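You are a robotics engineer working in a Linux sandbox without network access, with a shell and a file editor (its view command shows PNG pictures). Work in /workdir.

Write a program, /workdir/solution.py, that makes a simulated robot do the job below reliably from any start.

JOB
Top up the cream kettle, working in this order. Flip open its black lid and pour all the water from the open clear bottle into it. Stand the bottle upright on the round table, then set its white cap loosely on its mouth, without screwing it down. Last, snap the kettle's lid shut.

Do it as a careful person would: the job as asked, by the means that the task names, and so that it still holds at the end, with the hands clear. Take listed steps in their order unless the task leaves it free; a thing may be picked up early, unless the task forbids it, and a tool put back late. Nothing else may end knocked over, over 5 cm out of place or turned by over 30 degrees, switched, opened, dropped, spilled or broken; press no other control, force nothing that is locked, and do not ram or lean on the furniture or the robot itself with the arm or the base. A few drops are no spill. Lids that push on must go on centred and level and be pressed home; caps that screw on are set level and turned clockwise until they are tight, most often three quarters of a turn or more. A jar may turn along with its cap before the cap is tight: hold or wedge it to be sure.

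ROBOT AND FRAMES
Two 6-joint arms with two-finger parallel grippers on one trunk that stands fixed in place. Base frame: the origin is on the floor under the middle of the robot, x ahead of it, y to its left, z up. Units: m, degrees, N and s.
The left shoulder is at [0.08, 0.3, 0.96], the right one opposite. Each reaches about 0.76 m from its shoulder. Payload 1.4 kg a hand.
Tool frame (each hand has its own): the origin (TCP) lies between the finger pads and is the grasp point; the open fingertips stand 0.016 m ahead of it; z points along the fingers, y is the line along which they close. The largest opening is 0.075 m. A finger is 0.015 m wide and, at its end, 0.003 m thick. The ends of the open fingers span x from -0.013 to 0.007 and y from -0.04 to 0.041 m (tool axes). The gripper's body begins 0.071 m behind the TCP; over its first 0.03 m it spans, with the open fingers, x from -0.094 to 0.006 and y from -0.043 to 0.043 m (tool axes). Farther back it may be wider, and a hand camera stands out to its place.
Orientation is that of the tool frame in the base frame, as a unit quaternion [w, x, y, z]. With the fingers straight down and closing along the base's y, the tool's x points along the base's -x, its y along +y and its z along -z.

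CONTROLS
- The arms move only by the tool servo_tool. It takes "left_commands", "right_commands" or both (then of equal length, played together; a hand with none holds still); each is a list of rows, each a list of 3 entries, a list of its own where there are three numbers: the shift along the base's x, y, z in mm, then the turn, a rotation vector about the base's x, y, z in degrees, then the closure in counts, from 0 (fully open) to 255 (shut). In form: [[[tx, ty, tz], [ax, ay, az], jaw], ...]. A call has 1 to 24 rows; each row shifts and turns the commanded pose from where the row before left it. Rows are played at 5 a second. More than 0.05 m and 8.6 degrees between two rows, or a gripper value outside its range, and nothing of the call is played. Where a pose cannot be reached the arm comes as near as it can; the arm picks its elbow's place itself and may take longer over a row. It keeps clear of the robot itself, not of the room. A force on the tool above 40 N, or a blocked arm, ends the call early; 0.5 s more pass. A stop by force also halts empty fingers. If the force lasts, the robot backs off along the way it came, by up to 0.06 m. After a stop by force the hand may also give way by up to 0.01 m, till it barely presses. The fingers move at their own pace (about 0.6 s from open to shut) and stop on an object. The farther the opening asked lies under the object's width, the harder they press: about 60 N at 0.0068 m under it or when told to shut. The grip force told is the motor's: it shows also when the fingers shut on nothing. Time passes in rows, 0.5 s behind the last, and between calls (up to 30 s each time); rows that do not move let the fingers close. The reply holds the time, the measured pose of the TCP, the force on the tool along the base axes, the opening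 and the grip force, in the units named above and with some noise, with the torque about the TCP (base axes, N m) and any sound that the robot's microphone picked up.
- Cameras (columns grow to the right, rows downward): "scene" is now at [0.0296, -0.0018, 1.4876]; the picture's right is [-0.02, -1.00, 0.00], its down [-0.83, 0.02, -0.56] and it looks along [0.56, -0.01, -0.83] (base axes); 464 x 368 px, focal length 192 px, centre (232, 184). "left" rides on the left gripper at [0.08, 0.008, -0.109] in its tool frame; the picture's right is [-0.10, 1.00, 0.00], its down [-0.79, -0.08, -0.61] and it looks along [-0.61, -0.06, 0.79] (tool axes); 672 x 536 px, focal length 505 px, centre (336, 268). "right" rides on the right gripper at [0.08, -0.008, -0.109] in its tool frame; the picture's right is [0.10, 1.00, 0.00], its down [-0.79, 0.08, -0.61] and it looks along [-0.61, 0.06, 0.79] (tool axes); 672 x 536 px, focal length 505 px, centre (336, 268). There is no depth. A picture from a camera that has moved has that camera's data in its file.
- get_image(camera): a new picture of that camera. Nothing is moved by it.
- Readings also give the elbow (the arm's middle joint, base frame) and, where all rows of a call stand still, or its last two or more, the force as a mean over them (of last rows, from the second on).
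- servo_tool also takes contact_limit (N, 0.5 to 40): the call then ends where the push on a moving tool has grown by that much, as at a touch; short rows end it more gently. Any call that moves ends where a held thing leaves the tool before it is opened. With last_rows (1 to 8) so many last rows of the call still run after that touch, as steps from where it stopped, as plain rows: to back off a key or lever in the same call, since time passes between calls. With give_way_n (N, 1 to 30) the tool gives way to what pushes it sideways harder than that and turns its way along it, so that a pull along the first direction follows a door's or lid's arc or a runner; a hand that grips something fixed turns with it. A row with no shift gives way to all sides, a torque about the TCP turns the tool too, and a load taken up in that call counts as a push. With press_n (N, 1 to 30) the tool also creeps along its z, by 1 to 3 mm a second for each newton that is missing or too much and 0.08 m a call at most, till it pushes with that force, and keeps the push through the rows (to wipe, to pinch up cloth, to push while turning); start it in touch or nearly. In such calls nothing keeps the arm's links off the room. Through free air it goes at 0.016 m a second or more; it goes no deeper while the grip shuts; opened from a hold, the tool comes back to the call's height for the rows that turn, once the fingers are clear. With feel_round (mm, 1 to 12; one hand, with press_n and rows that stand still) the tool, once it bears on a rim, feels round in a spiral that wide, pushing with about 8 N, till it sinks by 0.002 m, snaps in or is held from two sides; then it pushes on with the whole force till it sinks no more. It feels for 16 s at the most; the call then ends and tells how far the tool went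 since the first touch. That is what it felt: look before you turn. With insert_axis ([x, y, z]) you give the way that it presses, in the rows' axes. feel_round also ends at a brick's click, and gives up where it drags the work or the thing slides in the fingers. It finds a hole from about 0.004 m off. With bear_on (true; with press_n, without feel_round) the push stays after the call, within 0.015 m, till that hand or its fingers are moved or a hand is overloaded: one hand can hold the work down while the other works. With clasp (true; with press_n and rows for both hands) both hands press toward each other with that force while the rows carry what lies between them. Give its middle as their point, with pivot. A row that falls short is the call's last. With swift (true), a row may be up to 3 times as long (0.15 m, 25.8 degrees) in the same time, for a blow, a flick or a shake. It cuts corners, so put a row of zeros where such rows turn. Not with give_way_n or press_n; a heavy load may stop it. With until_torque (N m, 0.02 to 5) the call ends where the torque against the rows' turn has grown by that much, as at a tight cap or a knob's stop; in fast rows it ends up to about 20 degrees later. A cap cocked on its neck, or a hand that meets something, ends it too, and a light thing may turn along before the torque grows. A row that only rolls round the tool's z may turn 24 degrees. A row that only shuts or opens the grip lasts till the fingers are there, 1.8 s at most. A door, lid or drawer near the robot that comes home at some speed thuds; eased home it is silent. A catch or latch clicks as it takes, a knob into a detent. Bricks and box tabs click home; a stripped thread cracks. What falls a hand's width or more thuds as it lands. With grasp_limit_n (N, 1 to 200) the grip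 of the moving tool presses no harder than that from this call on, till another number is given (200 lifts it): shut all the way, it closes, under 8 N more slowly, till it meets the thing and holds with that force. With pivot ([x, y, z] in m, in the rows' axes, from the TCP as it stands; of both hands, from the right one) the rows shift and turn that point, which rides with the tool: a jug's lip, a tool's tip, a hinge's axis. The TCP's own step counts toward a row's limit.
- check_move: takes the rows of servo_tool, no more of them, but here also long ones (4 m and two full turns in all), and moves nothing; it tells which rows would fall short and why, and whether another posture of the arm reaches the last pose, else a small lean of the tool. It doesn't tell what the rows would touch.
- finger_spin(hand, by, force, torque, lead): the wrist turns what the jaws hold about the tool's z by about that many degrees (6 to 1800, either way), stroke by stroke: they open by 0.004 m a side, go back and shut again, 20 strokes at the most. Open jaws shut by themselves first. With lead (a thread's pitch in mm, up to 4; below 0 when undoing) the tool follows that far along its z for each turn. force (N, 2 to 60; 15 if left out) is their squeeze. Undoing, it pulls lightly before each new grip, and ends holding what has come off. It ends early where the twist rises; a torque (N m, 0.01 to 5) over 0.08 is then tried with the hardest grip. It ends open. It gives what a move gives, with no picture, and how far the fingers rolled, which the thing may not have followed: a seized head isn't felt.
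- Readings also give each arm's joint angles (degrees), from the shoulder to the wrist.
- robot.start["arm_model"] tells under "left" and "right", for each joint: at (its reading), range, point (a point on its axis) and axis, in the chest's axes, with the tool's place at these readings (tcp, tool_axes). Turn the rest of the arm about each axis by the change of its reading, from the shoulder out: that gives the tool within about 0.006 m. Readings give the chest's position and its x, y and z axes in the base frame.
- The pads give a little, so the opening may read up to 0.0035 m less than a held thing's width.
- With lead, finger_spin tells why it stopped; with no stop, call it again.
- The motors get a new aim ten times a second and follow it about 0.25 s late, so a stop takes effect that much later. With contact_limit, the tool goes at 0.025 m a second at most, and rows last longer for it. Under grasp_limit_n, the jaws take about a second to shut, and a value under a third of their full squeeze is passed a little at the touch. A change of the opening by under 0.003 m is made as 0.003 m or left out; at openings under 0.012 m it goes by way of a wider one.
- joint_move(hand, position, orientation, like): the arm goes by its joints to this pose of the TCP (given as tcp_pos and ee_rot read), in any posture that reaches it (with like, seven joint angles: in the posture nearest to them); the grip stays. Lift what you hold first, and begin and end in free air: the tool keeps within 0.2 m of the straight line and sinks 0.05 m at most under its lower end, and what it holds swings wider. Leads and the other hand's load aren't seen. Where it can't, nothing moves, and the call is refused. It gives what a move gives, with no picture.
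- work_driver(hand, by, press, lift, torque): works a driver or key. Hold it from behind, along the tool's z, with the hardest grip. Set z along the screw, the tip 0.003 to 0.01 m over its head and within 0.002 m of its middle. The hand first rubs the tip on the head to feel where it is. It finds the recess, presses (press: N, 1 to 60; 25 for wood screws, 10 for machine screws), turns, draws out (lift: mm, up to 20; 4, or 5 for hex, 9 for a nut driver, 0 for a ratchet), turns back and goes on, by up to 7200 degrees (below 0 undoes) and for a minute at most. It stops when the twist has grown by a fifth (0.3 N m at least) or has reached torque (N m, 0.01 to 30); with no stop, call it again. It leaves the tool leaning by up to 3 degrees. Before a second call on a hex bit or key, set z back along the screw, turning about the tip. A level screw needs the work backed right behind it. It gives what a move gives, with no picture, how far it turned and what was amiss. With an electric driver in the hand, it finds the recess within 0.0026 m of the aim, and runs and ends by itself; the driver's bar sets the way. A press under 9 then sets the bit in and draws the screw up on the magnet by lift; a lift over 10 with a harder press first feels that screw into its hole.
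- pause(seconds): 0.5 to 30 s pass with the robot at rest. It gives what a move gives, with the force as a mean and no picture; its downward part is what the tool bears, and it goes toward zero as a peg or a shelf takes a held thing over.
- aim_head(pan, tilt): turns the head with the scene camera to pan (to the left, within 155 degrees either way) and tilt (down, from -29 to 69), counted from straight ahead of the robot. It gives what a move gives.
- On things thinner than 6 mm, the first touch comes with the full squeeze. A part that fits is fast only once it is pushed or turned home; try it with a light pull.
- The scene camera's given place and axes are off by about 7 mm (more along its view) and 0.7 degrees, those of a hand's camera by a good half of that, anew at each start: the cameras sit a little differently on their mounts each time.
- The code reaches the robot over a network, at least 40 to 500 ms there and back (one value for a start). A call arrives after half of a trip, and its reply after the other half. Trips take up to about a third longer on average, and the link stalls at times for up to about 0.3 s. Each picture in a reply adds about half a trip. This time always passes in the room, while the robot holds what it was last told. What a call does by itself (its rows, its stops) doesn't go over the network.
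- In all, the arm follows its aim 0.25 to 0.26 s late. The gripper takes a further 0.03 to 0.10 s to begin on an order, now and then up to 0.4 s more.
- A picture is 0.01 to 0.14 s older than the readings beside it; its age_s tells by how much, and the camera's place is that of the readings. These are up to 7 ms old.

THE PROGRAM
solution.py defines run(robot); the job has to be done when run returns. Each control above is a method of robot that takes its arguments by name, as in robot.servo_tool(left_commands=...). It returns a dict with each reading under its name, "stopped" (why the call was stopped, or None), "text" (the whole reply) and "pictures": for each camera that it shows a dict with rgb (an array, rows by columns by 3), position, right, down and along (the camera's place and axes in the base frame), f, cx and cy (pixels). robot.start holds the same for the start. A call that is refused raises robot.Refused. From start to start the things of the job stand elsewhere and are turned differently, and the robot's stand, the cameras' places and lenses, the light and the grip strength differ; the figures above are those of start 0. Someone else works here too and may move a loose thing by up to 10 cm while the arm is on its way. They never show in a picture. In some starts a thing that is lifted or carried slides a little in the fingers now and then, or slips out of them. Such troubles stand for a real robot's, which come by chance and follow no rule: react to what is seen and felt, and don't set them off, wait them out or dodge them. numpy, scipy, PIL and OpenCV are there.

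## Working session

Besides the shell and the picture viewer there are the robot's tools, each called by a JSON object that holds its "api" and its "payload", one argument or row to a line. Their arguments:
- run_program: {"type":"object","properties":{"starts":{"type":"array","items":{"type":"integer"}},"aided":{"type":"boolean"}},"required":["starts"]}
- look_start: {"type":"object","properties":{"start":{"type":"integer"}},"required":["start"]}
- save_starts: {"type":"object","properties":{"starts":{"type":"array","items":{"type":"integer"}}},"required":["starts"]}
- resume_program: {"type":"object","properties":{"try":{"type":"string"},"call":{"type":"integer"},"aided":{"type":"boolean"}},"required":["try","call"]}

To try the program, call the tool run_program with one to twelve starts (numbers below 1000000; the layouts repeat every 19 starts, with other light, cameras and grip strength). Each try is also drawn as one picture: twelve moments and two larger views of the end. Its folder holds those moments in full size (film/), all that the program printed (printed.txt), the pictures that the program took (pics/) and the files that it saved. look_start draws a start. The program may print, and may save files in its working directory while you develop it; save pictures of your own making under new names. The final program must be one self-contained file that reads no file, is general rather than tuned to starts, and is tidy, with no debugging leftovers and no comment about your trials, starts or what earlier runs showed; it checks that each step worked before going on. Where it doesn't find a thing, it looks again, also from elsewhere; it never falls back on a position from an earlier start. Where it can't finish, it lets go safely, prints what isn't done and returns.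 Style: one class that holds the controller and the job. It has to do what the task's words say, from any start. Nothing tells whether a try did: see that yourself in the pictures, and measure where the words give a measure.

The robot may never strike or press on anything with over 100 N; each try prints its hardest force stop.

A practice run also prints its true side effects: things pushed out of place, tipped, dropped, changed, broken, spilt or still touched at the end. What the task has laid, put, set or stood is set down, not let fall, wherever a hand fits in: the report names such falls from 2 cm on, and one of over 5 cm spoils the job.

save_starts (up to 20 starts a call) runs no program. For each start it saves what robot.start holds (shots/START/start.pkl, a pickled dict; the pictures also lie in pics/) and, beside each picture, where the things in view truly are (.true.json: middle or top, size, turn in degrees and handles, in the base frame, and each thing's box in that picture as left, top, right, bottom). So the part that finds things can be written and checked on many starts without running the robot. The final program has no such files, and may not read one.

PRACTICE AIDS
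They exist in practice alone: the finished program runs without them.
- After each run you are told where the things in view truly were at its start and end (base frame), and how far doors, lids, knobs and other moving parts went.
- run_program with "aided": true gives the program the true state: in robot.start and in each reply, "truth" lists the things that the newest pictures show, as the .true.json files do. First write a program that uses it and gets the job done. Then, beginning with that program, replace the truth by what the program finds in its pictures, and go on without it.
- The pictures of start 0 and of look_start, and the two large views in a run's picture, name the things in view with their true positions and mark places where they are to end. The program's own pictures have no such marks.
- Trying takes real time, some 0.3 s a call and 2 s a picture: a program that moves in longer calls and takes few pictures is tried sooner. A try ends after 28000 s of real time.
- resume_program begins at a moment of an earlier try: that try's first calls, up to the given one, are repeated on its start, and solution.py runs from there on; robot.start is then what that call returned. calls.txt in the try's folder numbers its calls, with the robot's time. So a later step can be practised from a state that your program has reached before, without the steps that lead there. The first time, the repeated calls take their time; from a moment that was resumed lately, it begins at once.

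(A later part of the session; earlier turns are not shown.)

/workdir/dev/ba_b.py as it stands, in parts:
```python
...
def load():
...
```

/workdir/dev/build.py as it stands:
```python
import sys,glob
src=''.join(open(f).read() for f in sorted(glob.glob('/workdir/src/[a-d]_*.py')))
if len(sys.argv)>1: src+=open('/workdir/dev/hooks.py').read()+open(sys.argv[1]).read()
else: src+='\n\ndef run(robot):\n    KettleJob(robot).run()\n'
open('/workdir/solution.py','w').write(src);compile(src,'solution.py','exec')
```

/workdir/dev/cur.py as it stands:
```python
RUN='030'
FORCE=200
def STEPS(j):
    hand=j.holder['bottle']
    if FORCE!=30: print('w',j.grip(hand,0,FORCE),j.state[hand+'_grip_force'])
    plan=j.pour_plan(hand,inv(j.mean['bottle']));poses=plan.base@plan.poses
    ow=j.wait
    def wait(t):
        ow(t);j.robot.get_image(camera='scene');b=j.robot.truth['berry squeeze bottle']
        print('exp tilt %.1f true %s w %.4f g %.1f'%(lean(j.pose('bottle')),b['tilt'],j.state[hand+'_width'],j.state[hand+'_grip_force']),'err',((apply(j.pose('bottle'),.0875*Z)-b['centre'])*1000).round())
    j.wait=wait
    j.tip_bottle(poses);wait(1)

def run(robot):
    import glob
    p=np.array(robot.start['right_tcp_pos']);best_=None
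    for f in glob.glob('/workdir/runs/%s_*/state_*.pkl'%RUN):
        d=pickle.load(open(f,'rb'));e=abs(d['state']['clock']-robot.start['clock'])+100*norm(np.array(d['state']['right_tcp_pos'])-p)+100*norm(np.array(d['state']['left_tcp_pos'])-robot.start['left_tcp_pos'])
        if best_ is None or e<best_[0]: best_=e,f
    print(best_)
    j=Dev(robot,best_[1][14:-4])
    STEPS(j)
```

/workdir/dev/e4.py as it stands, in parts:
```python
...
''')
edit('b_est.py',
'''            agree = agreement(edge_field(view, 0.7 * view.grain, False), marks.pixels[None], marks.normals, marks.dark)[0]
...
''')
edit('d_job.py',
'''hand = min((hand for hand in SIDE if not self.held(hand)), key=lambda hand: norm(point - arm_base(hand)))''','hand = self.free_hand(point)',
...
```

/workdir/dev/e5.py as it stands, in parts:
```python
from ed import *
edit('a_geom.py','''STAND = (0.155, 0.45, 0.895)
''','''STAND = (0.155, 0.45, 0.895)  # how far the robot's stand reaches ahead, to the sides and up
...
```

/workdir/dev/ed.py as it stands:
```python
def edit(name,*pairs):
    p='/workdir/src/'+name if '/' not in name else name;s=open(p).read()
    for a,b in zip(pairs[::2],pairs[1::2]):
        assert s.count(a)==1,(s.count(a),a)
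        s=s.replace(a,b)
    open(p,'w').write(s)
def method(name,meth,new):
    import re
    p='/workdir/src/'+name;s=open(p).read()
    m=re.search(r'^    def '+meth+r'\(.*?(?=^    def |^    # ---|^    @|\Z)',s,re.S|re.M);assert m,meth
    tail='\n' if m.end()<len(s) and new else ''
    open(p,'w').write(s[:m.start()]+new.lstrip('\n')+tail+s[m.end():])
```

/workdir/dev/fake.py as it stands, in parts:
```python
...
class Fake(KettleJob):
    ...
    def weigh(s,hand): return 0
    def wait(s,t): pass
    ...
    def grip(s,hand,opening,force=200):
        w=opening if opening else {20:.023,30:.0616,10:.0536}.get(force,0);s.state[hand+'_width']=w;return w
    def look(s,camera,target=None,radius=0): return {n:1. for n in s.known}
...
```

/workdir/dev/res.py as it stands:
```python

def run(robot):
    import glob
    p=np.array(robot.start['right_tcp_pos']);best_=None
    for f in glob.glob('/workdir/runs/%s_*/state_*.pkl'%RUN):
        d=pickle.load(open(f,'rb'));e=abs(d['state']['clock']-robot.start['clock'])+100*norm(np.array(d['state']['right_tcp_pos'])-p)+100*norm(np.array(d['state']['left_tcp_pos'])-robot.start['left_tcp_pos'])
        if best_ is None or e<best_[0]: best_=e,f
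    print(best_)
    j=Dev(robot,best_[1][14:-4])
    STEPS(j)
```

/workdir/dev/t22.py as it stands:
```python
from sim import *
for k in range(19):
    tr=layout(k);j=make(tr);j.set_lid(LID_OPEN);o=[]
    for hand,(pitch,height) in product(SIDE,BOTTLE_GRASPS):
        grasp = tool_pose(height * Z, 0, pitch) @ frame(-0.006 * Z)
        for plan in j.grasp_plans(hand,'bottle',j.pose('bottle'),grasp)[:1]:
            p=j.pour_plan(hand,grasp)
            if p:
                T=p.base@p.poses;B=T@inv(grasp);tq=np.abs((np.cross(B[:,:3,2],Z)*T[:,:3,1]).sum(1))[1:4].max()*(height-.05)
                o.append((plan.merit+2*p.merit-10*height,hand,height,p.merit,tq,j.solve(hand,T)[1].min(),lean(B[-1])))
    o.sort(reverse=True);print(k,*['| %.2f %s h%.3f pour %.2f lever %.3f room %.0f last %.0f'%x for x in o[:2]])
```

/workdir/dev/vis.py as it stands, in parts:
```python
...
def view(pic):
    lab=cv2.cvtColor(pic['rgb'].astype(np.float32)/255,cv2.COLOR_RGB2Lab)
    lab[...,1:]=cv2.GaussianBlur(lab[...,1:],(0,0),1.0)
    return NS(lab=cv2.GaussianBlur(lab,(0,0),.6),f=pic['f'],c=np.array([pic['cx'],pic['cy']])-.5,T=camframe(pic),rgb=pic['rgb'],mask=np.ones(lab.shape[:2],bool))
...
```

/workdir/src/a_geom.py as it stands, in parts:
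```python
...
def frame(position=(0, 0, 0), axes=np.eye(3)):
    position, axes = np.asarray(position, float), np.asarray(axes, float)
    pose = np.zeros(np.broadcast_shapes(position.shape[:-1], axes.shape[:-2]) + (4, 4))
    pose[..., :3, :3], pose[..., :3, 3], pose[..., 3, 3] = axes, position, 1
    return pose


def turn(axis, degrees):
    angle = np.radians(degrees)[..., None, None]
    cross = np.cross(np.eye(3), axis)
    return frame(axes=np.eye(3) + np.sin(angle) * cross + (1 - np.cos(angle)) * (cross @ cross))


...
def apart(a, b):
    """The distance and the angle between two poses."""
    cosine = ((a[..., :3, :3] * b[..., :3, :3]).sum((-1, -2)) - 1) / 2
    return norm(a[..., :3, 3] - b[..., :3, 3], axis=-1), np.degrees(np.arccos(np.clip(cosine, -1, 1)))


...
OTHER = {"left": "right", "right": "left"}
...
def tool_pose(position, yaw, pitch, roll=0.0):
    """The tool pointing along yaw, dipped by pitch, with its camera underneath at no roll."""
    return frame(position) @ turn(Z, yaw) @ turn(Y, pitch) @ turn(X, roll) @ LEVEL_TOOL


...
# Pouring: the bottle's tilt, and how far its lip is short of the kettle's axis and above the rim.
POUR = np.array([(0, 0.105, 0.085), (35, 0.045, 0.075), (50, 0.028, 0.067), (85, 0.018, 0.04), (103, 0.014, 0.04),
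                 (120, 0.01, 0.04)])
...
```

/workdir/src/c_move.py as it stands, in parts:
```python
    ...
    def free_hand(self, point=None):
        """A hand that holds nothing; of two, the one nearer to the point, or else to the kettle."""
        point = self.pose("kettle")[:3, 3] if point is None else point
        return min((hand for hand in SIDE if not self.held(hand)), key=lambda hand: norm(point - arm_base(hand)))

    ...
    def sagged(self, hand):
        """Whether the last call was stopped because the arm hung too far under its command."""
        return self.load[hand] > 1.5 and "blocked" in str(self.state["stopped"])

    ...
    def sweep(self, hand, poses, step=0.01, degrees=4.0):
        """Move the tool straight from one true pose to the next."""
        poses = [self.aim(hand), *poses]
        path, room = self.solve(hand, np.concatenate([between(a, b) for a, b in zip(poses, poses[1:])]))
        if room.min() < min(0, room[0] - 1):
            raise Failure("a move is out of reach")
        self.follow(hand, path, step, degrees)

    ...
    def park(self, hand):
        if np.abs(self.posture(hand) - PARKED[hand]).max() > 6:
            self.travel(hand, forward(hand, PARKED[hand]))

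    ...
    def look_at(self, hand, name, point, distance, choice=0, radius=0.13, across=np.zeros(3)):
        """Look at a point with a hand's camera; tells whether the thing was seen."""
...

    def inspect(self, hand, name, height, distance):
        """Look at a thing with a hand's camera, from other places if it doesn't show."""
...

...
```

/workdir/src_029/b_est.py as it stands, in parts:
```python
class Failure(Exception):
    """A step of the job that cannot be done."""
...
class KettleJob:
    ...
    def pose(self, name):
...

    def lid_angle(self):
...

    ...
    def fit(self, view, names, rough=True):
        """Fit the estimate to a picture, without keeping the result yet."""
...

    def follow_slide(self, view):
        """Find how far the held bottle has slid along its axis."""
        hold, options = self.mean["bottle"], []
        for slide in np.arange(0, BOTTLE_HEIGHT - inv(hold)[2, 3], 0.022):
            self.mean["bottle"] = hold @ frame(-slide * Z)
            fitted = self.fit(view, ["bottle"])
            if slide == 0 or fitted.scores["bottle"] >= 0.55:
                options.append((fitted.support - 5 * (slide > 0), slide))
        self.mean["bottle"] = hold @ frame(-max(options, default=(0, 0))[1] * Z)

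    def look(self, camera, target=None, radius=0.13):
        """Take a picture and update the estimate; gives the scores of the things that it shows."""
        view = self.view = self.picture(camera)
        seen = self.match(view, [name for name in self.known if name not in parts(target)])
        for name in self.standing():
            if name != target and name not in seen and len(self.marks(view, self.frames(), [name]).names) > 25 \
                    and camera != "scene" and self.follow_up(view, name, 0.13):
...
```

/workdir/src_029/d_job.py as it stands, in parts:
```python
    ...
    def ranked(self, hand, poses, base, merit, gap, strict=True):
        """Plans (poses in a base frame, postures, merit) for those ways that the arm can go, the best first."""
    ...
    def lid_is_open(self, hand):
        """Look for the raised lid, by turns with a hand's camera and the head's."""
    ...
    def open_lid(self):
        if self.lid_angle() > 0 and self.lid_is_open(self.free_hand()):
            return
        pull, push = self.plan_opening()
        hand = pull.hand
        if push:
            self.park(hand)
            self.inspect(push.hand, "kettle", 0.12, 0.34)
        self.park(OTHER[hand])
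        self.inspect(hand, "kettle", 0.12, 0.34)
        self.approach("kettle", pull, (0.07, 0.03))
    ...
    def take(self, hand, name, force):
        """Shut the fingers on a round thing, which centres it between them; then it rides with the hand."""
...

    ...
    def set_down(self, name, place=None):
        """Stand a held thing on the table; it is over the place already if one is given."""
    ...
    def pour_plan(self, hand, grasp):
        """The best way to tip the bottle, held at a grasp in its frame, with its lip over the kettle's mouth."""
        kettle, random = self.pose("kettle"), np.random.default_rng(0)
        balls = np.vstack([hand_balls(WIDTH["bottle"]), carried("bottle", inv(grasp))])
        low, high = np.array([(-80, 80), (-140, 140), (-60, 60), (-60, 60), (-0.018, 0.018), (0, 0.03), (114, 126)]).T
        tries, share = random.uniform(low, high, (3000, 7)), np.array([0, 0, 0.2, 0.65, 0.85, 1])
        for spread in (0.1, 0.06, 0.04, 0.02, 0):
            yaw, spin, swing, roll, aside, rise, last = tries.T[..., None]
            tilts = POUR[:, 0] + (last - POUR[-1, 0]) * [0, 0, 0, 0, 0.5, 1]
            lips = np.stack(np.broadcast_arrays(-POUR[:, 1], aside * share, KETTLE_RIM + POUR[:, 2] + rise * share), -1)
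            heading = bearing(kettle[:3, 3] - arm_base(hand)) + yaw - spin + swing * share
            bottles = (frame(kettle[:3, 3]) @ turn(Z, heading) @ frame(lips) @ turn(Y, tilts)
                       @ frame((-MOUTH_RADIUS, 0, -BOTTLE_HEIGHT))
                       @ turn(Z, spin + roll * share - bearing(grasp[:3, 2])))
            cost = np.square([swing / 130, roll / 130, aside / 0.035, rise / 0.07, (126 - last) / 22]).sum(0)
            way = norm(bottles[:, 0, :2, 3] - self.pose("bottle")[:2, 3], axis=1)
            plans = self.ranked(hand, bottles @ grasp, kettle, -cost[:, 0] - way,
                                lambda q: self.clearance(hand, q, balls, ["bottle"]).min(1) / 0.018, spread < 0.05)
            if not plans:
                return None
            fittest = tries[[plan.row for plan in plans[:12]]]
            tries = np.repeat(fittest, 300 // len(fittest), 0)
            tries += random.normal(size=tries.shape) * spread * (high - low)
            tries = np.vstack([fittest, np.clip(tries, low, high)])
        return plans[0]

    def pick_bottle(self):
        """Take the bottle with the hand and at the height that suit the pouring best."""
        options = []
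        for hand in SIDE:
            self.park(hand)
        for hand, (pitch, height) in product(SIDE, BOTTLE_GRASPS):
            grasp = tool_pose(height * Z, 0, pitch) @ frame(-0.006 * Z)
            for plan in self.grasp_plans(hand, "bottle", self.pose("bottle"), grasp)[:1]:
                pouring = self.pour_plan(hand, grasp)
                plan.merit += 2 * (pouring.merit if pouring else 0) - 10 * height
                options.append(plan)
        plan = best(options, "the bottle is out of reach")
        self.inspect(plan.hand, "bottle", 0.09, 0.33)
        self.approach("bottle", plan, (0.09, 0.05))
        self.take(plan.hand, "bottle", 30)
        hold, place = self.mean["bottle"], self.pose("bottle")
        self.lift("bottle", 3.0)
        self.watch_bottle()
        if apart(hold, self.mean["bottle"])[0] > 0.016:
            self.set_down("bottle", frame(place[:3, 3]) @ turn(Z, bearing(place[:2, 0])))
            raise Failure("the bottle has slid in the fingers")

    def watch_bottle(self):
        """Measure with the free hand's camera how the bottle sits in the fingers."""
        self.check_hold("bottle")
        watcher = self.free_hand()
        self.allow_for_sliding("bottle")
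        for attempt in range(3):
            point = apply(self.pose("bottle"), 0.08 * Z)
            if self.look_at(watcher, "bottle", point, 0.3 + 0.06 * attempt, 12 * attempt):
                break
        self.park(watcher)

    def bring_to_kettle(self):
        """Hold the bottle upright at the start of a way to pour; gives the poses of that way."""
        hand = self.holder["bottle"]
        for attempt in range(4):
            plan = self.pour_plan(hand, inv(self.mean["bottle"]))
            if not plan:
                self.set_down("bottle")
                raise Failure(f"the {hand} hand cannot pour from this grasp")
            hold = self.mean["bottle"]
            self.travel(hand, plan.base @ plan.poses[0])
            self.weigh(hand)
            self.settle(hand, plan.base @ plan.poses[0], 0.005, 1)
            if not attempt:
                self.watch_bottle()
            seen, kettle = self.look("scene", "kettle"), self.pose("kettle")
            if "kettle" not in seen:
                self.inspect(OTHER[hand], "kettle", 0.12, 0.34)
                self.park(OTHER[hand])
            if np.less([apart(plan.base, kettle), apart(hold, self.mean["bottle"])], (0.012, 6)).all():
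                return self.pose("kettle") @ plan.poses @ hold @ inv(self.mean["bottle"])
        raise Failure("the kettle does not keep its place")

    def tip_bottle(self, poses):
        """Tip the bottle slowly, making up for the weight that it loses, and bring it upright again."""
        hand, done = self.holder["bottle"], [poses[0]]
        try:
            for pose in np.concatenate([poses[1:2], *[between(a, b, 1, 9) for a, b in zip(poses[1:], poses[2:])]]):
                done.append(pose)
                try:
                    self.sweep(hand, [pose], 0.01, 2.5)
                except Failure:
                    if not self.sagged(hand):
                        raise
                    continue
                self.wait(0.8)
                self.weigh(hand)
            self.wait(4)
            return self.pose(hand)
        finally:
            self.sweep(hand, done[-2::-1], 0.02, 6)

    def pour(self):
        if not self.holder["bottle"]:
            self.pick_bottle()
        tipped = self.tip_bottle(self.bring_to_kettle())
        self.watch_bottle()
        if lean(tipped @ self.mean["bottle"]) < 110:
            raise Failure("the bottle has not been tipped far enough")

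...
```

```bash
cd /workdir; ls runs; ls runs/029* runs/030*| head -60; du -sh runs; df -h . | tail -1
```

```text
002_start1
003_start0
004_start0
005_start1
005_start12
005_start14
005_start3
005_start4
005_start8
006_start0
007_start0
008_start0
009_start0
010_start0
010_start5
011_start5
012_start5
013_start5
014_start5
015_start5
016_start0
016_start14
016_start3
016_start5
017_start14
018_start15
019_start14
020_start14
021_start14
022_start5
023_start0
023_start14
023_start3
023_start5
024_start1
024_start10
024_start2
024_start4
024_start6
024_start7
024_start8
024_start9
025_start1
026_start8
027_start2
028_start20
028_start21
028_start27
028_start30
028_start31
028_start32
028_start34
028_start35
028_start36
028_start37
029_start38
029_start41
029_start42
029_start45
029_start46
029_start47
029_start50
029_start51
029_start52
029_start55
030_start38
030_start42
030_start46
031_start42
032_start42
033_start42
034_start42
035_start38
036_start38
037_start4
runs/029_start38:
calls.txt
film
film.png
pics
printed.txt
solution.py

runs/029_start41:
calls.txt
film
film.png
pics
printed.txt
solution.py

runs/029_start42:
calls.txt
film
film.png
pics
printed.txt
solution.py

runs/029_start45:
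calls.txt
film
film.png
pics
printed.txt
solution.py

runs/029_start46:
calls.txt
film
film.png
pics
printed.txt
solution.py

runs/029_start47:
calls.txt
film
film.png
pics
printed.txt
solution.py

runs/029_start50:
calls.txt
film
film.png
pics
printed.txt
solution.py

runs/029_start51:
calls.txt
film
film.png
6.6G	runs
/dev/vda        252G  8.1G   74G  10% /
```

```bash
cd /workdir/runs; for d in 028_* 030_* 024_*; do echo -n "$d: "; awk '/>> bring_to_kettle/{f=1} /<< bring_to_kettle/{f=0} f&&/look scene/' $d/trace.txt | sed 's/|.*//' | tr '\n' ';'; echo; done; for d in 028_* 030_*; do echo -n "$d: "; awk '/<< bring_to_kettle/{f=1} /<< pour/{f=0} f&&/pause/' $d/trace.txt | grep -o ' w0[0-9.]*' | tr -d '\n'; echo; done; cat 035*/printed.txt 036*/printed.txt
```

```text
028_start20:    look scene ('kettle',) table:0.87 bottle:0.54 kettle:0.91 lid:0.51 ;
028_start21:    look scene ('kettle',) table:0.88 bottle:0.44 kettle:0.81 lid:0.57 ;
028_start27:    look scene ('kettle',) table:0.92 bottle:0.50 cap:0.50 kettle:0.86 ;
028_start30:    look scene ('kettle',) table:0.93 bottle:0.67 cap:0.42 kettle:0.85 lid:0.59 ;
028_start31:    look scene ('kettle',) table:0.76 kettle:0.95 lid:0.69 ;
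028_start32:    look scene ('kettle',) table:0.87 bottle:0.45 kettle:0.73 lid:0.86 ;
028_start34:    look scene ('kettle',) table:0.94 bottle:0.66 cap:0.41 kettle:0.90 lid:0.56 ;
028_start35:    look scene ('kettle',) table:0.93 bottle:0.63 lid:0.88 ;
028_start36:    look scene ('kettle',) table:0.84 bottle:0.36 kettle:0.83 lid:0.55 ;
028_start37:    look scene ('kettle',) table:0.81 bottle:0.64 kettle:0.84 lid:0.63 ;
030_start38:    look scene ('kettle',) table:0.95 bottle:0.55 kettle:0.79 lid:0.81 ;   look scene ('kettle',) table:0.95 cap:0.40 kettle:0.77 lid:0.88 ;
030_start42:    look scene ('kettle',) table:0.94 bottle:0.54 cap:0.39 kettle:0.79 lid:0.67 ;
030_start46:    look scene ('kettle',) table:0.93 cap:0.38 kettle:0.84 ;   look scene ('kettle',) table:0.91 cap:0.35 kettle:0.84 ;
024_start1:    look scene ('kettle',) table:0.90 bottle:0.75 cap:0.58 kettle:0.81 lid:0.64 ;
024_start10:    look scene ('kettle',) table:0.87 bottle:0.56 cap:0.39 kettle:0.70 lid:0.64 ;
024_start2:    look scene ('kettle',) table:0.84 bottle:0.52 kettle:0.82 lid:0.60 ;
024_start4:    look scene ('kettle',) table:0.93 bottle:0.47 cap:0.51 kettle:0.84 lid:0.58 ;
024_start6:    look scene ('kettle',) table:0.81 bottle:0.59 cap:0.37 kettle:0.47 lid:0.84 ;
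024_start7:    look scene ('kettle',) table:0.89 bottle:0.69 kettle:0.60 lid:0.86 ;
024_start8:    look scene ('kettle',) table:0.89 bottle:0.66 cap:0.47 kettle:0.86 ;
024_start9:    look scene ('kettle',) table:0.91 bottle:0.64 cap:0.47 kettle:0.62 lid:0.77 ;
028_start20:  w0.0573 w0.0573 w0.0573 w0.0573 w0.0573 w0.0573 w0.0573 w0.0573 w0.057 w0.0566 w0.0566 w0.0566 w0.0566 w0.0566
028_start21:  w0.0617 w0.0617 w0.0617 w0.0617 w0.0617 w0.0617 w0.0617 w0.0616 w0.0614 w0.0612 w0.0611 w0.0611 w0.0611 w0.0611 w0.0611
028_start27:  w0.0749 w0.0749 w0.0749 w0.0749 w0.0749 w0.0749 w0.0749 w0.0749 w0.0749 w0.0749 w0.0749 w0.0749 w0.0749
028_start30:  w0.0749 w0.0749 w0.0749 w0.0749 w0.0749 w0.0749 w0.0749 w0.0749 w0.0749 w0.0749 w0.0749 w0.0749 w0.0749
028_start31:  w0.0614 w0.0614 w0.0614 w0.0614 w0.0614 w0.0614 w0.0614 w0.0614 w0.0612 w0.0608 w0.0608 w0.0608 w0.0608
028_start32:  w0.0742 w0.0742 w0.0742 w0.0742 w0.0742 w0.0742 w0.0742 w0.0742 w0.0742 w0.0742 w0.0742 w0.0742
028_start34:  w0.075 w0.075 w0.075 w0.075 w0.075 w0.075 w0.075 w0.075 w0.075 w0.075 w0.075 w0.075
028_start35:  w0.0749 w0.0749 w0.0749 w0.0749 w0.0749 w0.0749 w0.0749 w0.0749 w0.0749 w0.0749 w0.0749 w0.0749 w0.0749 w0.0749 w0.0749
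028_start36:  w0.0616 w0.0616 w0.0616 w0.0616 w0.0616 w0.0616 w0.0616 w0.0616 w0.0616 w0.0612 w0.0612 w0.0612 w0.0612 w0.0612 w0.0612
028_start37:  w0.0604 w0.0604 w0.0604 w0.0604 w0.0604 w0.0604 w0.0604 w0.0604 w0.0604 w0.06 w0.06 w0.06 w0.06 w0.06 w0.06
030_start38:  w0.0749 w0.0749 w0.0749 w0.0749 w0.0749 w0.0749 w0.0749 w0.0749 w0.0749 w0.0749 w0.0749 w0.0749 w0.0749 w0.0749 w0.0749 w0.0749 w0.0749 w0.0749 w0.0749 w0.0749 w0.0749 w0.0749 w0.0749 w0.0749 w0.0749 w0.0749 w0.0749 w0.0749
030_start42:  w0.075 w0.075 w0.075 w0.075 w0.075 w0.075 w0.075 w0.075 w0.075 w0.075 w0.075 w0.075 w0.075 w0.075 w0.075
030_start46:  w0.075 w0.075 w0.075 w0.075 w0.075 w0.075 w0.075 w0.075 w0.075 w0.075 w0.075 w0.075 w0.075 w0.075
(np.float64(0.06316624790355989), '/workdir/runs/030_start38/state_bring_to_kettle63.pkl')
exp tilt 34.1 true 34 w 0.0601 g 26.0 err [4. 2. 0.]
exp tilt 42.2 true 32 w 0.0572 g 29.7 err [1. 1. 4.]
exp tilt 49.3 true 38 w 0.0572 g 29.6 err [1. 2. 4.]
exp tilt 57.8 true 46 w 0.0572 g 29.8 err [1. 2. 4.]
exp tilt 66.4 true 54 w 0.0572 g 30.1 err [1. 2. 4.]
exp tilt 75.1 true 62 w 0.0572 g 30.0 err [1. 3. 4.]
exp tilt 83.5 true 70 w 0.0572 g 29.7 err [1. 4. 4.]
exp tilt 92.5 true 78 w 0.0572 g 29.5 err [1. 4. 4.]
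exp tilt 101.4 true 88 w 0.0572 g 29.0 err [0. 5. 3.]
exp tilt 110.2 true 96 w 0.0569 g 27.6 err [-0.  7.  3.]
exp tilt 118.6 true 104 w 0.0569 g 27.2 err [0. 7. 3.]
exp tilt 118.6 true 104 w 0.0569 g 26.9 err [0. 7. 3.]
exp tilt 0.3 true 21 w 0.0569 g 26.3 err [-3. -1.  3.]
(np.float64(0.06316624790355989), '/workdir/runs/030_start38/state_bring_to_kettle63.pkl')
w 0.0598 58.5
exp tilt 34.3 true 34 w 0.0598 g 58.5 err [4. 2. 1.]
exp tilt 41.8 true 42 w 0.0598 g 58.8 err [4. 2. 1.]
exp tilt 49.1 true 49 w 0.0598 g 58.1 err [4. 1. 1.]
exp tilt 58.1 true 58 w 0.0598 g 58.8 err [4. 1. 1.]
exp tilt 66.4 true 66 w 0.0598 g 58.5 err [4. 1. 1.]
exp tilt 75.0 true 75 w 0.0598 g 57.9 err [3. 2. 1.]
exp tilt 83.9 true 84 w 0.0594 g 57.7 err [4. 2. 1.]
exp tilt 93.4 true 93 w 0.0590 g 55.6 err [3. 2. 0.]
exp tilt 102.0 true 102 w 0.0590 g 53.8 err [2. 3. 1.]
exp tilt 110.3 true 110 w 0.0590 g 53.7 err [3. 3. 1.]
exp tilt 118.6 true 119 w 0.0590 g 53.2 err [2. 3. 1.]
exp tilt 118.6 true 119 w 0.0590 g 53.5 err [2. 3. 1.]
exp tilt 0.5 true 1 w 0.0590 g 53.5 err [ 1.  0. -1.]
```

```bash
cd /workdir/dev; cat > e7.py <<'EOF'
from ed import *
edit('a_geom.py','POUR = np.array([(0, 0.105, 0.085)','POUR = np.array([(0, 0.125, 0.085)')
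method('b_est.py','follow_slide','''
    def follow_slide(self, view):
        """Find how far the held bottle has slid along its axis, or else has turned between the fingers."""
        hold, options = self.mean["bottle"], []
        for angles in ((0,), (-12, 12, -24, 24, -36, 36)):
            for angle, slide in product(angles, np.arange(0, BOTTLE_HEIGHT - inv(hold)[2, 3], 0.022)):
                self.mean["bottle"] = turn(Y, angle) @ hold @ frame(-slide * Z)
                fitted = self.fit(view, ["bottle"])
                if not options or fitted.scores["bottle"] >= 0.55:
                    options.append(SimpleNamespace(hold=self.mean["bottle"], score=fitted.scores["bottle"],
                                                   merit=fitted.support - 5 * bool(options)))
            likeliest = max(options, key=lambda option: option.merit)
            if likeliest.score >= 0.55 or view.camera == "scene":
                break
        self.mean["bottle"] = likeliest.hold
''')
edit('d_job.py',
'''        if self.lid_angle() > 0 and self.lid_is_open(self.free_hand()):
''','''        if self.attempt and self.lid_is_open(self.free_hand()):
''',
'''            grasp = tool_pose(height * Z, 0, pitch) @ frame(-0.006 * Z)
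''','''            grasp = tool_pose(height * Z, 0, pitch)
''',
'''        self.take(plan.hand, "bottle", 30)
''','''        self.take(plan.hand, "bottle", 30)
        self.grip(plan.hand, 0, 60)
''',
'''            way = norm(bottles[:, 0, :2, 3] - self.pose("bottle")[:2, 3], axis=1)
            plans = self.ranked(hand, bottles @ grasp, kettle, -cost[:, 0] - way,
''','''            way = norm(bottles[:, 0, :2, 3] - self.pose("bottle")[:2, 3], axis=1)
            wring = 15 * (grasp[2, 3] - 0.05) * np.cos(np.radians(spin + roll * share[2]))[:, 0]
            plans = self.ranked(hand, bottles @ grasp, kettle, -cost[:, 0] - way - wring ** 2,
''',
'''            if self.look_at(watcher, "bottle", point, 0.3 + 0.06 * attempt, 12 * attempt):
                break
        self.park(watcher)
''','''            seen = self.look_at(watcher, "bottle", point, 0.3 + 0.06 * attempt, 12 * attempt)
            if seen:
                break
        self.park(watcher)
        if not seen and self.attempt < 3:
            raise Failure("the bottle is not to be seen in the fingers")
''',
'''            seen, kettle = self.look("scene", "kettle"), self.pose("kettle")
            if "kettle" not in seen:
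                self.inspect(OTHER[hand], "kettle", 0.12, 0.34)
                self.park(OTHER[hand])
            if np.less([apart(plan.base, kettle), apart(hold, self.mean["bottle"])], (0.012, 6)).all():
                return self.pose("kettle") @ plan.poses @ hold @ inv(self.mean["bottle"])
''','''            if not {"kettle", "lid"} <= set(self.look("scene", "kettle")):
                is_open = self.lid_is_open(OTHER[hand])
                self.park(OTHER[hand])
                if not is_open:
                    self.set_down("bottle")
                    raise Failure("the lid is no longer open")
            kettle = self.pose("kettle")
            if np.less([apart(plan.base, kettle), apart(hold, self.mean["bottle"])], (0.012, 6)).all():
                return kettle @ plan.poses @ hold @ inv(self.mean["bottle"])
''',
'''                done.append(pose)
                try:
                    self.sweep(hand, [pose], 0.01, 2.5)
                except Failure:
                    if not self.sagged(hand):
                        raise
                    continue
                self.wait(0.8)
                self.weigh(hand)
''','''                done.append(pose)
                width = self.state[hand + "_width"]
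                try:
                    self.sweep(hand, [pose], 0.01, 2.5)
                    self.wait(0.8)
                    self.weigh(hand)
                except Failure:
                    if not self.sagged(hand):
                        raise
                if abs(self.state[hand + "_width"] - width) > 0.0015:
                    raise Failure("the bottle has turned in the fingers")
''',
'''        if not self.holder["bottle"]:
            self.pick_bottle()
        tipped''','''        if not self.holder["bottle"]:
            if self.attempt:
                self.open_lid()
            self.pick_bottle()
        tipped''')
edit('/workdir/dev/fake.py','{20:.023,30:.0616,10:.0536}','{20:.023,30:.0616,60:.0616,10:.0536}')
edit('/workdir/dev/t22.py',' @ frame(-0.006 * Z)','')
EOF
python3 t22.py > /tmp/t22_old.txt; python3 e7.py; python3 t22.py > /tmp/t22_new.txt; paste -d'\n' /tmp/t22_old.txt /tmp/t22_new.txt
```

```text
0 | 7.40 left h0.095 pour 2.85 lever 0.025 room 20 last 124 | 7.08 left h0.111 pour 2.84 lever 0.028 room 19 last 125
0 | 6.81 left h0.095 pour 2.64 lever 0.025 room 20 last 126 | 6.79 left h0.111 pour 2.74 lever 0.022 room 16 last 121
1 | 6.71 right h0.095 pour 2.50 lever 0.019 room 17 last 124 | 6.62 right h0.125 pour 2.74 lever 0.041 room 16 last 122
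1 | 6.44 right h0.095 pour 2.44 lever 0.017 room 17 last 122 | 6.20 right h0.125 pour 2.52 lever 0.030 room 16 last 119
2 | 6.46 right h0.111 pour 2.55 lever 0.036 room 15 last 121 | 6.39 right h0.095 pour 2.34 lever 0.029 room 16 last 120
2 | 6.03 right h0.095 pour 2.24 lever 0.016 room 14 last 123 | 5.89 right h0.111 pour 2.31 lever 0.032 room 19 last 120
3 | 5.47 right h0.125 pour 2.12 lever 0.029 room 11 last 115 | 5.24 right h0.111 pour 1.95 lever 0.019 room 11 last 114
3 | 4.81 right h0.111 pour 1.77 lever 0.020 room 9 last 114 | 4.58 right h0.125 pour 1.69 lever 0.014 room 6 last 115
4 | 5.69 left h0.111 pour 2.14 lever 0.050 room 17 last 120 | 5.58 left h0.095 pour 1.94 lever 0.041 room 25 last 118
4 | 4.69 left h0.111 pour 1.69 lever 0.046 room 18 last 117 | 4.49 left h0.095 pour 1.47 lever 0.037 room 25 last 116
5 | 6.75 right h0.095 pour 2.56 lever 0.024 room 15 last 120 | 6.58 right h0.111 pour 2.65 lever 0.036 room 17 last 118
5 | 6.26 right h0.095 pour 2.39 lever 0.022 room 20 last 116 | 6.17 right h0.111 pour 2.49 lever 0.016 room 15 last 122
6 | 7.44 right h0.095 pour 2.87 lever 0.030 room 27 last 123 | 7.08 right h0.111 pour 2.88 lever 0.039 room 29 last 124
6 | 7.08 right h0.095 pour 2.77 lever 0.020 room 19 last 122 | 6.75 right h0.111 pour 2.76 lever 0.018 room 15 last 122
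7 | 7.50 right h0.095 pour 2.80 lever 0.029 room 19 last 123 | 7.27 right h0.111 pour 2.82 lever 0.039 room 24 last 124
7 | 7.17 right h0.095 pour 2.69 lever 0.020 room 20 last 123 | 6.75 right h0.111 pour 2.68 lever 0.017 room 18 last 123
8 | 5.84 left h0.125 pour 2.40 lever 0.051 room 17 last 124 | 5.61 left h0.111 pour 2.15 lever 0.040 room 16 last 114
8 | 5.03 left h0.125 pour 2.00 lever 0.039 room 17 last 117 | 4.95 left h0.095 pour 1.70 lever 0.028 room 18 last 114
9 | 7.34 right h0.095 pour 2.81 lever 0.030 room 18 last 125 | 7.17 right h0.111 pour 2.91 lever 0.039 room 23 last 126
9 | 6.93 right h0.095 pour 2.69 lever 0.024 room 18 last 126 | 6.70 right h0.111 pour 2.72 lever 0.032 room 16 last 125
10 | 6.85 right h0.095 pour 2.57 lever 0.021 room 15 last 116 | 6.82 right h0.111 pour 2.74 lever 0.029 room 16 last 119
10 | 6.43 right h0.125 pour 2.70 lever 0.027 room 15 last 123 | 6.39 right h0.095 pour 2.41 lever 0.018 room 14 last 116
11 | 6.43 left h0.095 pour 2.36 lever 0.032 room 15 last 119 | 6.20 left h0.125 pour 2.58 lever 0.031 room 24 last 119
11 | 5.78 left h0.095 pour 2.11 lever 0.026 room 16 last 117 | 5.73 left h0.125 pour 2.35 lever 0.018 room 14 last 114
12 | 4.79 right h0.125 pour 1.76 lever 0.033 room 11 last 116 | 4.63 right h0.111 pour 1.52 lever 0.022 room 10 last 114
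12 | 4.03 right h0.111 pour 1.33 lever 0.022 room 8 last 114 | 3.84 right h0.125 pour 1.29 lever 0.031 room 9 last 116
13 | 7.03 right h0.095 pour 2.59 lever 0.020 room 16 last 118 | 6.49 left h0.095 pour 2.39 lever 0.023 room 15 last 115
13 | 6.57 right h0.095 pour 2.36 lever 0.024 room 15 last 118 | 6.19 left h0.095 pour 2.32 lever 0.015 room 18 last 123
14 | 6.00 right h0.095 pour 2.18 lever 0.012 room 15 last 116 | 5.14 right h0.111 pour 1.95 lever 0.044 room 11 last 114
14 | 5.48 right h0.095 pour 2.00 lever 0.013 room 15 last 115 | 4.99 right h0.111 pour 1.92 lever 0.012 room 17 last 115
15 | 6.22 left h0.095 pour 2.27 lever 0.031 room 17 last 120 | 6.21 right h0.095 pour 2.25 lever 0.012 room 14 last 118
15 | 5.67 right h0.095 pour 2.06 lever 0.012 room 15 last 116 | 5.43 left h0.095 pour 1.95 lever 0.027 room 12 last 119
16 | 7.34 left h0.095 pour 2.84 lever 0.023 room 19 last 121 | 7.00 left h0.111 pour 2.84 lever 0.023 room 17 last 122
16 | 6.97 left h0.095 pour 2.73 lever 0.020 room 18 last 122 | 6.80 left h0.111 pour 2.78 lever 0.021 room 15 last 123
17 | 5.92 right h0.095 pour 2.11 lever 0.012 room 17 last 118 | 5.16 right h0.111 pour 1.87 lever 0.020 room 15 last 124
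17 | 5.30 right h0.095 pour 1.87 lever 0.014 room 15 last 119 | 4.31 right h0.111 pour 1.48 lever 0.022 room 14 last 120
18 | 6.30 right h0.095 pour 2.30 lever 0.012 room 17 last 117 | 6.28 right h0.125 pour 2.59 lever 0.037 room 17 last 116
18 | 5.89 right h0.125 pour 2.40 lever 0.035 room 15 last 116 | 5.79 right h0.111 pour 2.24 lever 0.012 room 14 last 115
```

```bash
cd /workdir/dev; python3 - <<'EOF'
from ed import *
edit('d_job.py','''            wring = 15 * (grasp[2, 3] - 0.05) * np.cos(np.radians(spin + roll * share[2]))[:, 0]
''','',' - way - wring ** 2,',' - way,')
EOF
python3 t22.py > /tmp/t22_new.txt; paste -d'\n' /tmp/t22_old.txt /tmp/t22_new.txt | cut -c1-66 | paste - -; cat /workdir/runs/036_start38/calls.txt | tail -3; python3 - <<'EOF'
import pickle,glob
d=pickle.load(open(sorted(glob.glob('/workdir/runs/030_start38/state_shut*'))[0],'rb'))
for k,v in d['truth'].items():
    if 'bottle' in k or 'kettle' in k: print(v)
EOF
```

```text
0 | 7.40 left h0.095 pour 2.85 lever 0.025 room 20 last 124 | 7.08	0 | 7.09 left h0.095 pour 2.77 lever 0.023 room 15 last 119 | 7.06
1 | 6.71 right h0.095 pour 2.50 lever 0.019 room 17 last 124 | 6.6	1 | 6.52 right h0.095 pour 2.48 lever 0.019 room 17 last 124 | 6.5
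2 | 6.46 right h0.111 pour 2.55 lever 0.036 room 15 last 121 | 6.3	2 | 6.30 right h0.111 pour 2.52 lever 0.035 room 17 last 118 | 6.1
3 | 5.47 right h0.125 pour 2.12 lever 0.029 room 11 last 115 | 5.2	3 | 4.77 right h0.125 pour 1.78 lever 0.025 room 11 last 115 | 4.6
4 | 5.69 left h0.111 pour 2.14 lever 0.050 room 17 last 120 | 5.58	4 | 5.25 left h0.111 pour 1.97 lever 0.045 room 15 last 119 | 4.78
5 | 6.75 right h0.095 pour 2.56 lever 0.024 room 15 last 120 | 6.5	5 | 6.40 right h0.111 pour 2.61 lever 0.028 room 16 last 120 | 6.3
6 | 7.44 right h0.095 pour 2.87 lever 0.030 room 27 last 123 | 7.0	6 | 7.30 right h0.095 pour 2.88 lever 0.033 room 21 last 123 | 7.0
7 | 7.50 right h0.095 pour 2.80 lever 0.029 room 19 last 123 | 7.2	7 | 7.44 right h0.095 pour 2.82 lever 0.029 room 19 last 123 | 7.0
8 | 5.84 left h0.125 pour 2.40 lever 0.051 room 17 last 124 | 5.61	8 | 5.31 left h0.125 pour 2.14 lever 0.055 room 12 last 125 | 5.29
9 | 7.34 right h0.095 pour 2.81 lever 0.030 room 18 last 125 | 7.1	9 | 7.19 right h0.095 pour 2.82 lever 0.025 room 15 last 119 | 6.9
10 | 6.85 right h0.095 pour 2.57 lever 0.021 room 15 last 116 | 6.	10 | 6.66 right h0.095 pour 2.55 lever 0.018 room 15 last 115 | 6.
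11 | 6.43 left h0.095 pour 2.36 lever 0.032 room 15 last 119 | 6.2	11 | 6.77 left h0.095 pour 2.61 lever 0.011 room 14 last 118 | 6.4
12 | 4.79 right h0.125 pour 1.76 lever 0.033 room 11 last 116 | 4.	12 | 4.34 right h0.125 pour 1.54 lever 0.032 room 9 last 114 | 4.3
13 | 7.03 right h0.095 pour 2.59 lever 0.020 room 16 last 118 | 6.	13 | 6.99 right h0.095 pour 2.57 lever 0.021 room 16 last 118 | 6.
14 | 6.00 right h0.095 pour 2.18 lever 0.012 room 15 last 116 | 5.	14 | 5.59 right h0.095 pour 2.06 lever 0.015 room 12 last 117 | 5.
15 | 6.22 left h0.095 pour 2.27 lever 0.031 room 17 last 120 | 6.2	15 | 5.66 left h0.095 pour 2.07 lever 0.028 room 19 last 115 | 5.6
16 | 7.34 left h0.095 pour 2.84 lever 0.023 room 19 last 121 | 7.0	16 | 6.99 left h0.095 pour 2.74 lever 0.025 room 15 last 122 | 6.8
17 | 5.92 right h0.095 pour 2.11 lever 0.012 room 17 last 118 | 5.	17 | 5.40 right h0.095 pour 1.92 lever 0.015 room 16 last 116 | 5.
18 | 6.30 right h0.095 pour 2.30 lever 0.012 room 17 last 117 | 6.	18 | 6.20 right h0.125 pour 2.56 lever 0.044 room 22 last 116 | 5.
100 177.4 s servo_tool
101 179.0 s pause
102 179.1 s get_image
{'name': 'kettle lid', 'centre': [0.533, 0.156, 0.919], 'handles': [[0.517, 0.159, 0.942]], 'moves': 'turns', 'axis': [0.25, 0.97, 0.0], 'pivot': [0.59, 0.141, 0.919], 'now': -0.0, 'shut_open': [0.0, 82.0]}
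{'name': 'berry squeeze bottle', 'centre': [0.565, -0.129, 0.807], 'size': [0.062, 0.062, 0.175], 'yaw': -62.0, 'tilt': 0, 'foot_top_z': [0.72, 0.895]}
{'name': 'kettle', 'centre': [0.56, 0.148, 0.818], 'size': [0.219, 0.156, 0.196], 'yaw': -14.0, 'tilt': 0, 'foot_top_z': [0.72, 0.916], 'handles': [[0.651, 0.125, 0.833]]}
{'name': 'berry squeeze bottle cap', 'centre': [0.565, -0.129, 0.911], 'size': [0.055, 0.054, 0.05], 'yaw': -7.0, 'tilt': 0, 'foot_top_z': [0.886, 0.936]}
{'name': 'kettle switch', 'centre': [0.56, 0.049, 0.742], 'handles': [[0.561, 0.044, 0.746]], 'moves': 'turns', 'axis': [0.96, 0.27, 0.0], 'pivot': [0.549, 0.086, 0.742], 'now': 0.0, 'shut_open': [0.0, 14.0]}
```

```bash
cd /workdir/runs; for d in 028_start2* 028_start3[0-2] 030_*; do echo -n "$d: "; awk '/<< bring_to_kettle/{f=1} /<< pour/{f=0} f&&/<< weigh/{printf "%.2f ",$3}' $d/trace.txt; echo; done; cd ../dev; sed -i 's/POUR = np.array(\[(0, 0.125/POUR = np.array([(0, 0.105/' ../src/a_geom.py; python3 t22.py > /tmp/t22_b.txt; sed -i 's/POUR = np.array(\[(0, 0.105/POUR = np.array([(0, 0.125/' ../src/a_geom.py; paste -d'\n' /tmp/t22_old.txt /tmp/t22_b.txt /tmp/t22_new.txt | cut -d'|' -f1,2 | sed 's/lever//;s/pour//' | paste - - -
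```

```text
028_start20: 2.79 2.88 2.88 2.96 3.05 3.02 2.82 2.06 0.91 0.56 0.44 0.45 0.40 
028_start21: 2.87 2.81 2.98 2.97 3.05 3.16 3.26 2.92 1.97 0.94 0.64 0.59 0.50 1.07 
028_start27: 2.60 2.49 2.42 2.32 2.46 2.61 2.54 2.15 1.48 0.40 1.32 1.29 
028_start30: 4.54 4.32 3.88 3.66 3.81 3.90 3.75 2.93 1.37 -0.10 0.04 -0.40 
028_start31: 2.58 2.51 2.46 2.43 2.51 2.55 2.41 2.06 2.06 0.68 1.43 1.54 
028_start32: 4.63 4.52 4.30 3.92 3.62 2.97 2.41 1.51 0.36 0.11 0.25 
030_start38: 3.64 4.25 4.22 4.34 4.37 4.04 3.40 3.22 2.73 1.95 0.95 0.54 0.27 0.22 0.17 0.29 0.14 0.29 0.06 -0.10 -0.18 -0.11 -0.28 -0.17 -0.44 -0.51 
030_start42: 3.40 2.83 2.90 2.79 2.87 2.87 2.98 2.86 2.28 1.53 1.09 0.55 -0.06 -0.01 
030_start46: 3.74 2.67 2.58 2.71 2.71 2.75 2.37 1.41 0.75 0.17 0.14 0.31 0.09 
0 | 7.40 left h0.095  2.85  0.025 room 20 last 124 	0 | 7.09 left h0.095  2.77  0.026 room 18 last 119 	0 | 7.09 left h0.095  2.77  0.023 room 15 last 119 
1 | 6.71 right h0.095  2.50  0.019 room 17 last 124 	1 | 6.62 right h0.095  2.53  0.017 room 15 last 123 	1 | 6.52 right h0.095  2.48  0.019 room 17 last 124 
2 | 6.46 right h0.111  2.55  0.036 room 15 last 121 	2 | 6.27 right h0.111  2.50  0.035 room 17 last 118 	2 | 6.30 right h0.111  2.52  0.035 room 17 last 118 
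3 | 5.47 right h0.125  2.12  0.029 room 11 last 115 	3 | 4.87 right h0.111  1.80  0.023 room 9 last 114 	3 | 4.77 right h0.125  1.78  0.025 room 11 last 115 
4 | 5.69 left h0.111  2.14  0.050 room 17 last 120 	4 | 5.34 left h0.111  2.01  0.053 room 17 last 117 	4 | 5.25 left h0.111  1.97  0.045 room 15 last 119 
5 | 6.75 right h0.095  2.56  0.024 room 15 last 120 	5 | 6.42 right h0.095  2.47  0.025 room 19 last 123 	5 | 6.40 right h0.111  2.61  0.028 room 16 last 120 
6 | 7.44 right h0.095  2.87  0.030 room 27 last 123 	6 | 7.28 right h0.095  2.87  0.030 room 27 last 123 	6 | 7.30 right h0.095  2.88  0.033 room 21 last 123 
7 | 7.50 right h0.095  2.80  0.029 room 19 last 123 	7 | 7.41 right h0.095  2.80  0.029 room 19 last 123 	7 | 7.44 right h0.095  2.82  0.029 room 19 last 123 
8 | 5.84 left h0.125  2.40  0.051 room 17 last 124 	8 | 5.50 left h0.111  2.13  0.038 room 15 last 115 	8 | 5.31 left h0.125  2.14  0.055 room 12 last 125 
9 | 7.34 right h0.095  2.81  0.030 room 18 last 125 	9 | 7.15 right h0.095  2.80  0.025 room 15 last 119 	9 | 7.19 right h0.095  2.82  0.025 room 15 last 119 
10 | 6.85 right h0.095  2.57  0.021 room 15 last 116 	10 | 6.67 right h0.095  2.56  0.020 room 16 last 116 	10 | 6.66 right h0.095  2.55  0.018 room 15 last 115 
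11 | 6.43 left h0.095  2.36  0.032 room 15 last 119 	11 | 6.77 left h0.111  2.77  0.016 room 16 last 122 	11 | 6.77 left h0.095  2.61  0.011 room 14 last 118 
12 | 4.79 right h0.125  1.76  0.033 room 11 last 116 	12 | 4.36 right h0.125  1.55  0.032 room 9 last 114 	12 | 4.34 right h0.125  1.54  0.032 room 9 last 114 
13 | 7.03 right h0.095  2.59  0.020 room 16 last 118 	13 | 6.95 right h0.095  2.55  0.019 room 16 last 117 	13 | 6.99 right h0.095  2.57  0.021 room 16 last 118 
14 | 6.00 right h0.095  2.18  0.012 room 15 last 116 	14 | 5.59 right h0.095  2.05  0.015 room 12 last 117 	14 | 5.59 right h0.095  2.06  0.015 room 12 last 117 
15 | 6.22 left h0.095  2.27  0.031 room 17 last 120 	15 | 6.03 left h0.095  2.25  0.021 room 17 last 114 	15 | 5.66 left h0.095  2.07  0.028 room 19 last 115 
16 | 7.34 left h0.095  2.84  0.023 room 19 last 121 	16 | 6.97 left h0.095  2.73  0.025 room 15 last 122 	16 | 6.99 left h0.095  2.74  0.025 room 15 last 122 
17 | 5.92 right h0.095  2.11  0.012 room 17 last 118 	17 | 5.28 right h0.111  1.97  0.021 room 15 last 119 	17 | 5.40 right h0.095  1.92  0.015 room 16 last 116 
18 | 6.30 right h0.095  2.30  0.012 room 17 last 117 	18 | 6.24 right h0.111  2.47  0.013 room 17 last 119 	18 | 6.20 right h0.125  2.56  0.044 room 22 last 116 
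```

```bash
cd /workdir/dev; python3 - <<'EOF'
from ed import *
edit('d_job.py','grasp = tool_pose(height * Z, 0, pitch)\n','grasp = tool_pose(height * Z, 0, pitch) @ frame(-0.003 * Z)\n')
edit('/workdir/dev/t22.py','tool_pose(height * Z, 0, pitch)','tool_pose(height * Z, 0, pitch) @ frame(-0.003 * Z)')
EOF
(python3 fake.py 'range(0,20)' > /tmp/f1.txt &) ; python3 fake.py 'range(20,40)' > /tmp/f2.txt; sleep 10; cat /tmp/f1.txt /tmp/f2.txt
```

```text
ok   0  18s room 10 [0.53 0.16] [ 0.57 -0.02] [ 0.42 -0.09] -14 {}
ok   1  9s room 16 [0.55 0.07] [ 0.67 -0.19] [ 0.43 -0.17] 74 {}
ok   2  11s room 17 [0.51 0.12] [ 0.61 -0.15] [ 0.43 -0.17] 93 {}
ok   3  5s room 12 [0.68 0.08] [ 0.71 -0.07] [ 0.57 -0.12] 101 {}
ok   4  12s room 10 [0.48 0.12] [ 0.46 -0.15] [ 0.37 -0.2 ] -118 {}
ok   5  11s room 18 [0.55 0.13] [ 0.54 -0.14] [ 0.42 -0.19] 73 {}
ok   6  12s room 16 [0.49 0.01] [ 0.6  -0.18] [ 0.37 -0.25] 27 {}
ok   7  17s room 9 [0.49 0.06] [ 0.61 -0.19] [ 0.47 -0.16] 16 {}
ok   8  6s room 4 [0.68 0.16] [0.53 0.02] [ 0.48 -0.07] -92 {}
ok   9  15s room 14 [0.48 0.11] [ 0.58 -0.08] [ 0.38 -0.12] 50 {}
ok   10  12s room 11 [0.57 0.16] [ 0.56 -0.04] [ 0.37 -0.07] 67 {}
ok   11  11s room 10 [0.61 0.05] [ 0.43 -0.08] [ 0.46 -0.17] -66 {}
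ok   12  10s room 12 [0.6  0.18] [ 0.73 -0.19] [ 0.53 -0.12] -34 {}
ok   13  9s room 11 [0.65 0.03] [ 0.42 -0.26] [ 0.41 -0.17] 16 {}
ok   14  13s room 11 [0.54 0.12] [ 0.45 -0.06] [ 0.37 -0.08] 139 {}
ok   15  7s room 10 [0.64 0.08] [0.49 0.01] [ 0.49 -0.12] -79 {}
ok   16  13s room 13 [0.55 0.2 ] [0.54 0.05] [ 0.42 -0.02] 5 {}
ok   17  9s room 9 [0.55 0.09] [ 0.72 -0.14] [ 0.5  -0.12] -86 {}
ok   18  13s room 10 [0.53 0.14] [ 0.58 -0.02] [ 0.42 -0.05] 102 {}
ok   20 kettle 10s room 18 [0.49 0.06] [ 0.67 -0.19] [ 0.43 -0.17] 74 {}
ok   21 kettle 11s room 13 [0.44 0.07] [ 0.61 -0.15] [ 0.43 -0.17] 93 {}
ok   22 cap 5s room 12 [0.68 0.08] [ 0.71 -0.07] [ 0.59 -0.08] 101 {}
ok   23 kettle 11s room 11 [0.45 0.08] [ 0.46 -0.15] [ 0.37 -0.2 ] -118 {}
ok   24 bottle 9s room 12 [0.55 0.13] [ 0.48 -0.1 ] [ 0.42 -0.19] 73 {}
ok   25 bottle 9s room 18 [0.49 0.01] [ 0.65 -0.18] [ 0.37 -0.25] 27 {}
ok   26 cap 17s room 9 [0.49 0.06] [ 0.61 -0.19] [ 0.47 -0.12] 16 {}
ok   27 kettle 6s room 12 [0.67 0.2 ] [0.53 0.02] [ 0.48 -0.07] -92 {}
ok   28 bottle 15s room 14 [0.48 0.11] [ 0.65 -0.14] [ 0.38 -0.12] 50 {}
ok   29 kettle 11s room 11 [0.57 0.21] [ 0.56 -0.04] [ 0.37 -0.07] 67 {}
ok   30 kettle 12s room 9 [0.57 0.07] [ 0.43 -0.08] [ 0.46 -0.17] -66 {}
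ok   31 cap 12s room 10 [0.6  0.18] [ 0.73 -0.19] [ 0.45 -0.11] -34 {}
ok   32 cap 10s room 11 [0.65 0.03] [ 0.42 -0.26] [ 0.35 -0.2 ] 16 {}
ok   33 bottle 13s room 14 [0.54 0.12] [0.45 0.01] [ 0.37 -0.08] 139 {}
ok   34 kettle 7s room 6 [0.68 0.05] [0.49 0.01] [ 0.49 -0.12] -79 {}
ok   35 bottle 14s room 13 [0.55 0.2 ] [0.59 0.04] [ 0.42 -0.02] 5 {}
ok   36 bottle 9s room 9 [0.55 0.09] [ 0.65 -0.08] [ 0.5  -0.12] -86 {}
ok   37 kettle 11s room 12 [0.51 0.1 ] [ 0.58 -0.02] [ 0.42 -0.05] 102 {}
ok   38 bottle 17s room 9 [0.53 0.16] [ 0.51 -0.09] [ 0.42 -0.09] -14 {}
ok   39 bottle 10s room 7 [0.55 0.07] [ 0.64 -0.12] [ 0.43 -0.17] 74 {}
```

```bash
cd /workdir/dev; cat > r2.py <<'EOF'
RUN='030'
def STEPS(j):
    j.survey=lambda:None
    ol=j.open_lid
    j.open_lid=lambda: ol() if j.attempt else None
    j.run()
EOF
cat r2.py res.py > cur.py; python3 build.py cur.py; ls ../runs/030_start38/state*
```

```text
../runs/030_start38/state_bring_to_kettle109.pkl
../runs/030_start38/state_bring_to_kettle63.pkl
../runs/030_start38/state_cap_bottle200.pkl
../runs/030_start38/state_open_lid42.pkl
../runs/030_start38/state_pick_bottle57.pkl
../runs/030_start38/state_pick_cap170.pkl
../runs/030_start38/state_pour138.pkl
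../runs/030_start38/state_shut_lid210.pkl
../runs/030_start38/state_stand_bottle157.pkl
../runs/030_start38/state_survey15.pkl
../runs/030_start38/state_withdraw214.pkl
../runs/030_start38/state_withdraw217.pkl
../runs/030_start38/state_withdraw99.pkl
```

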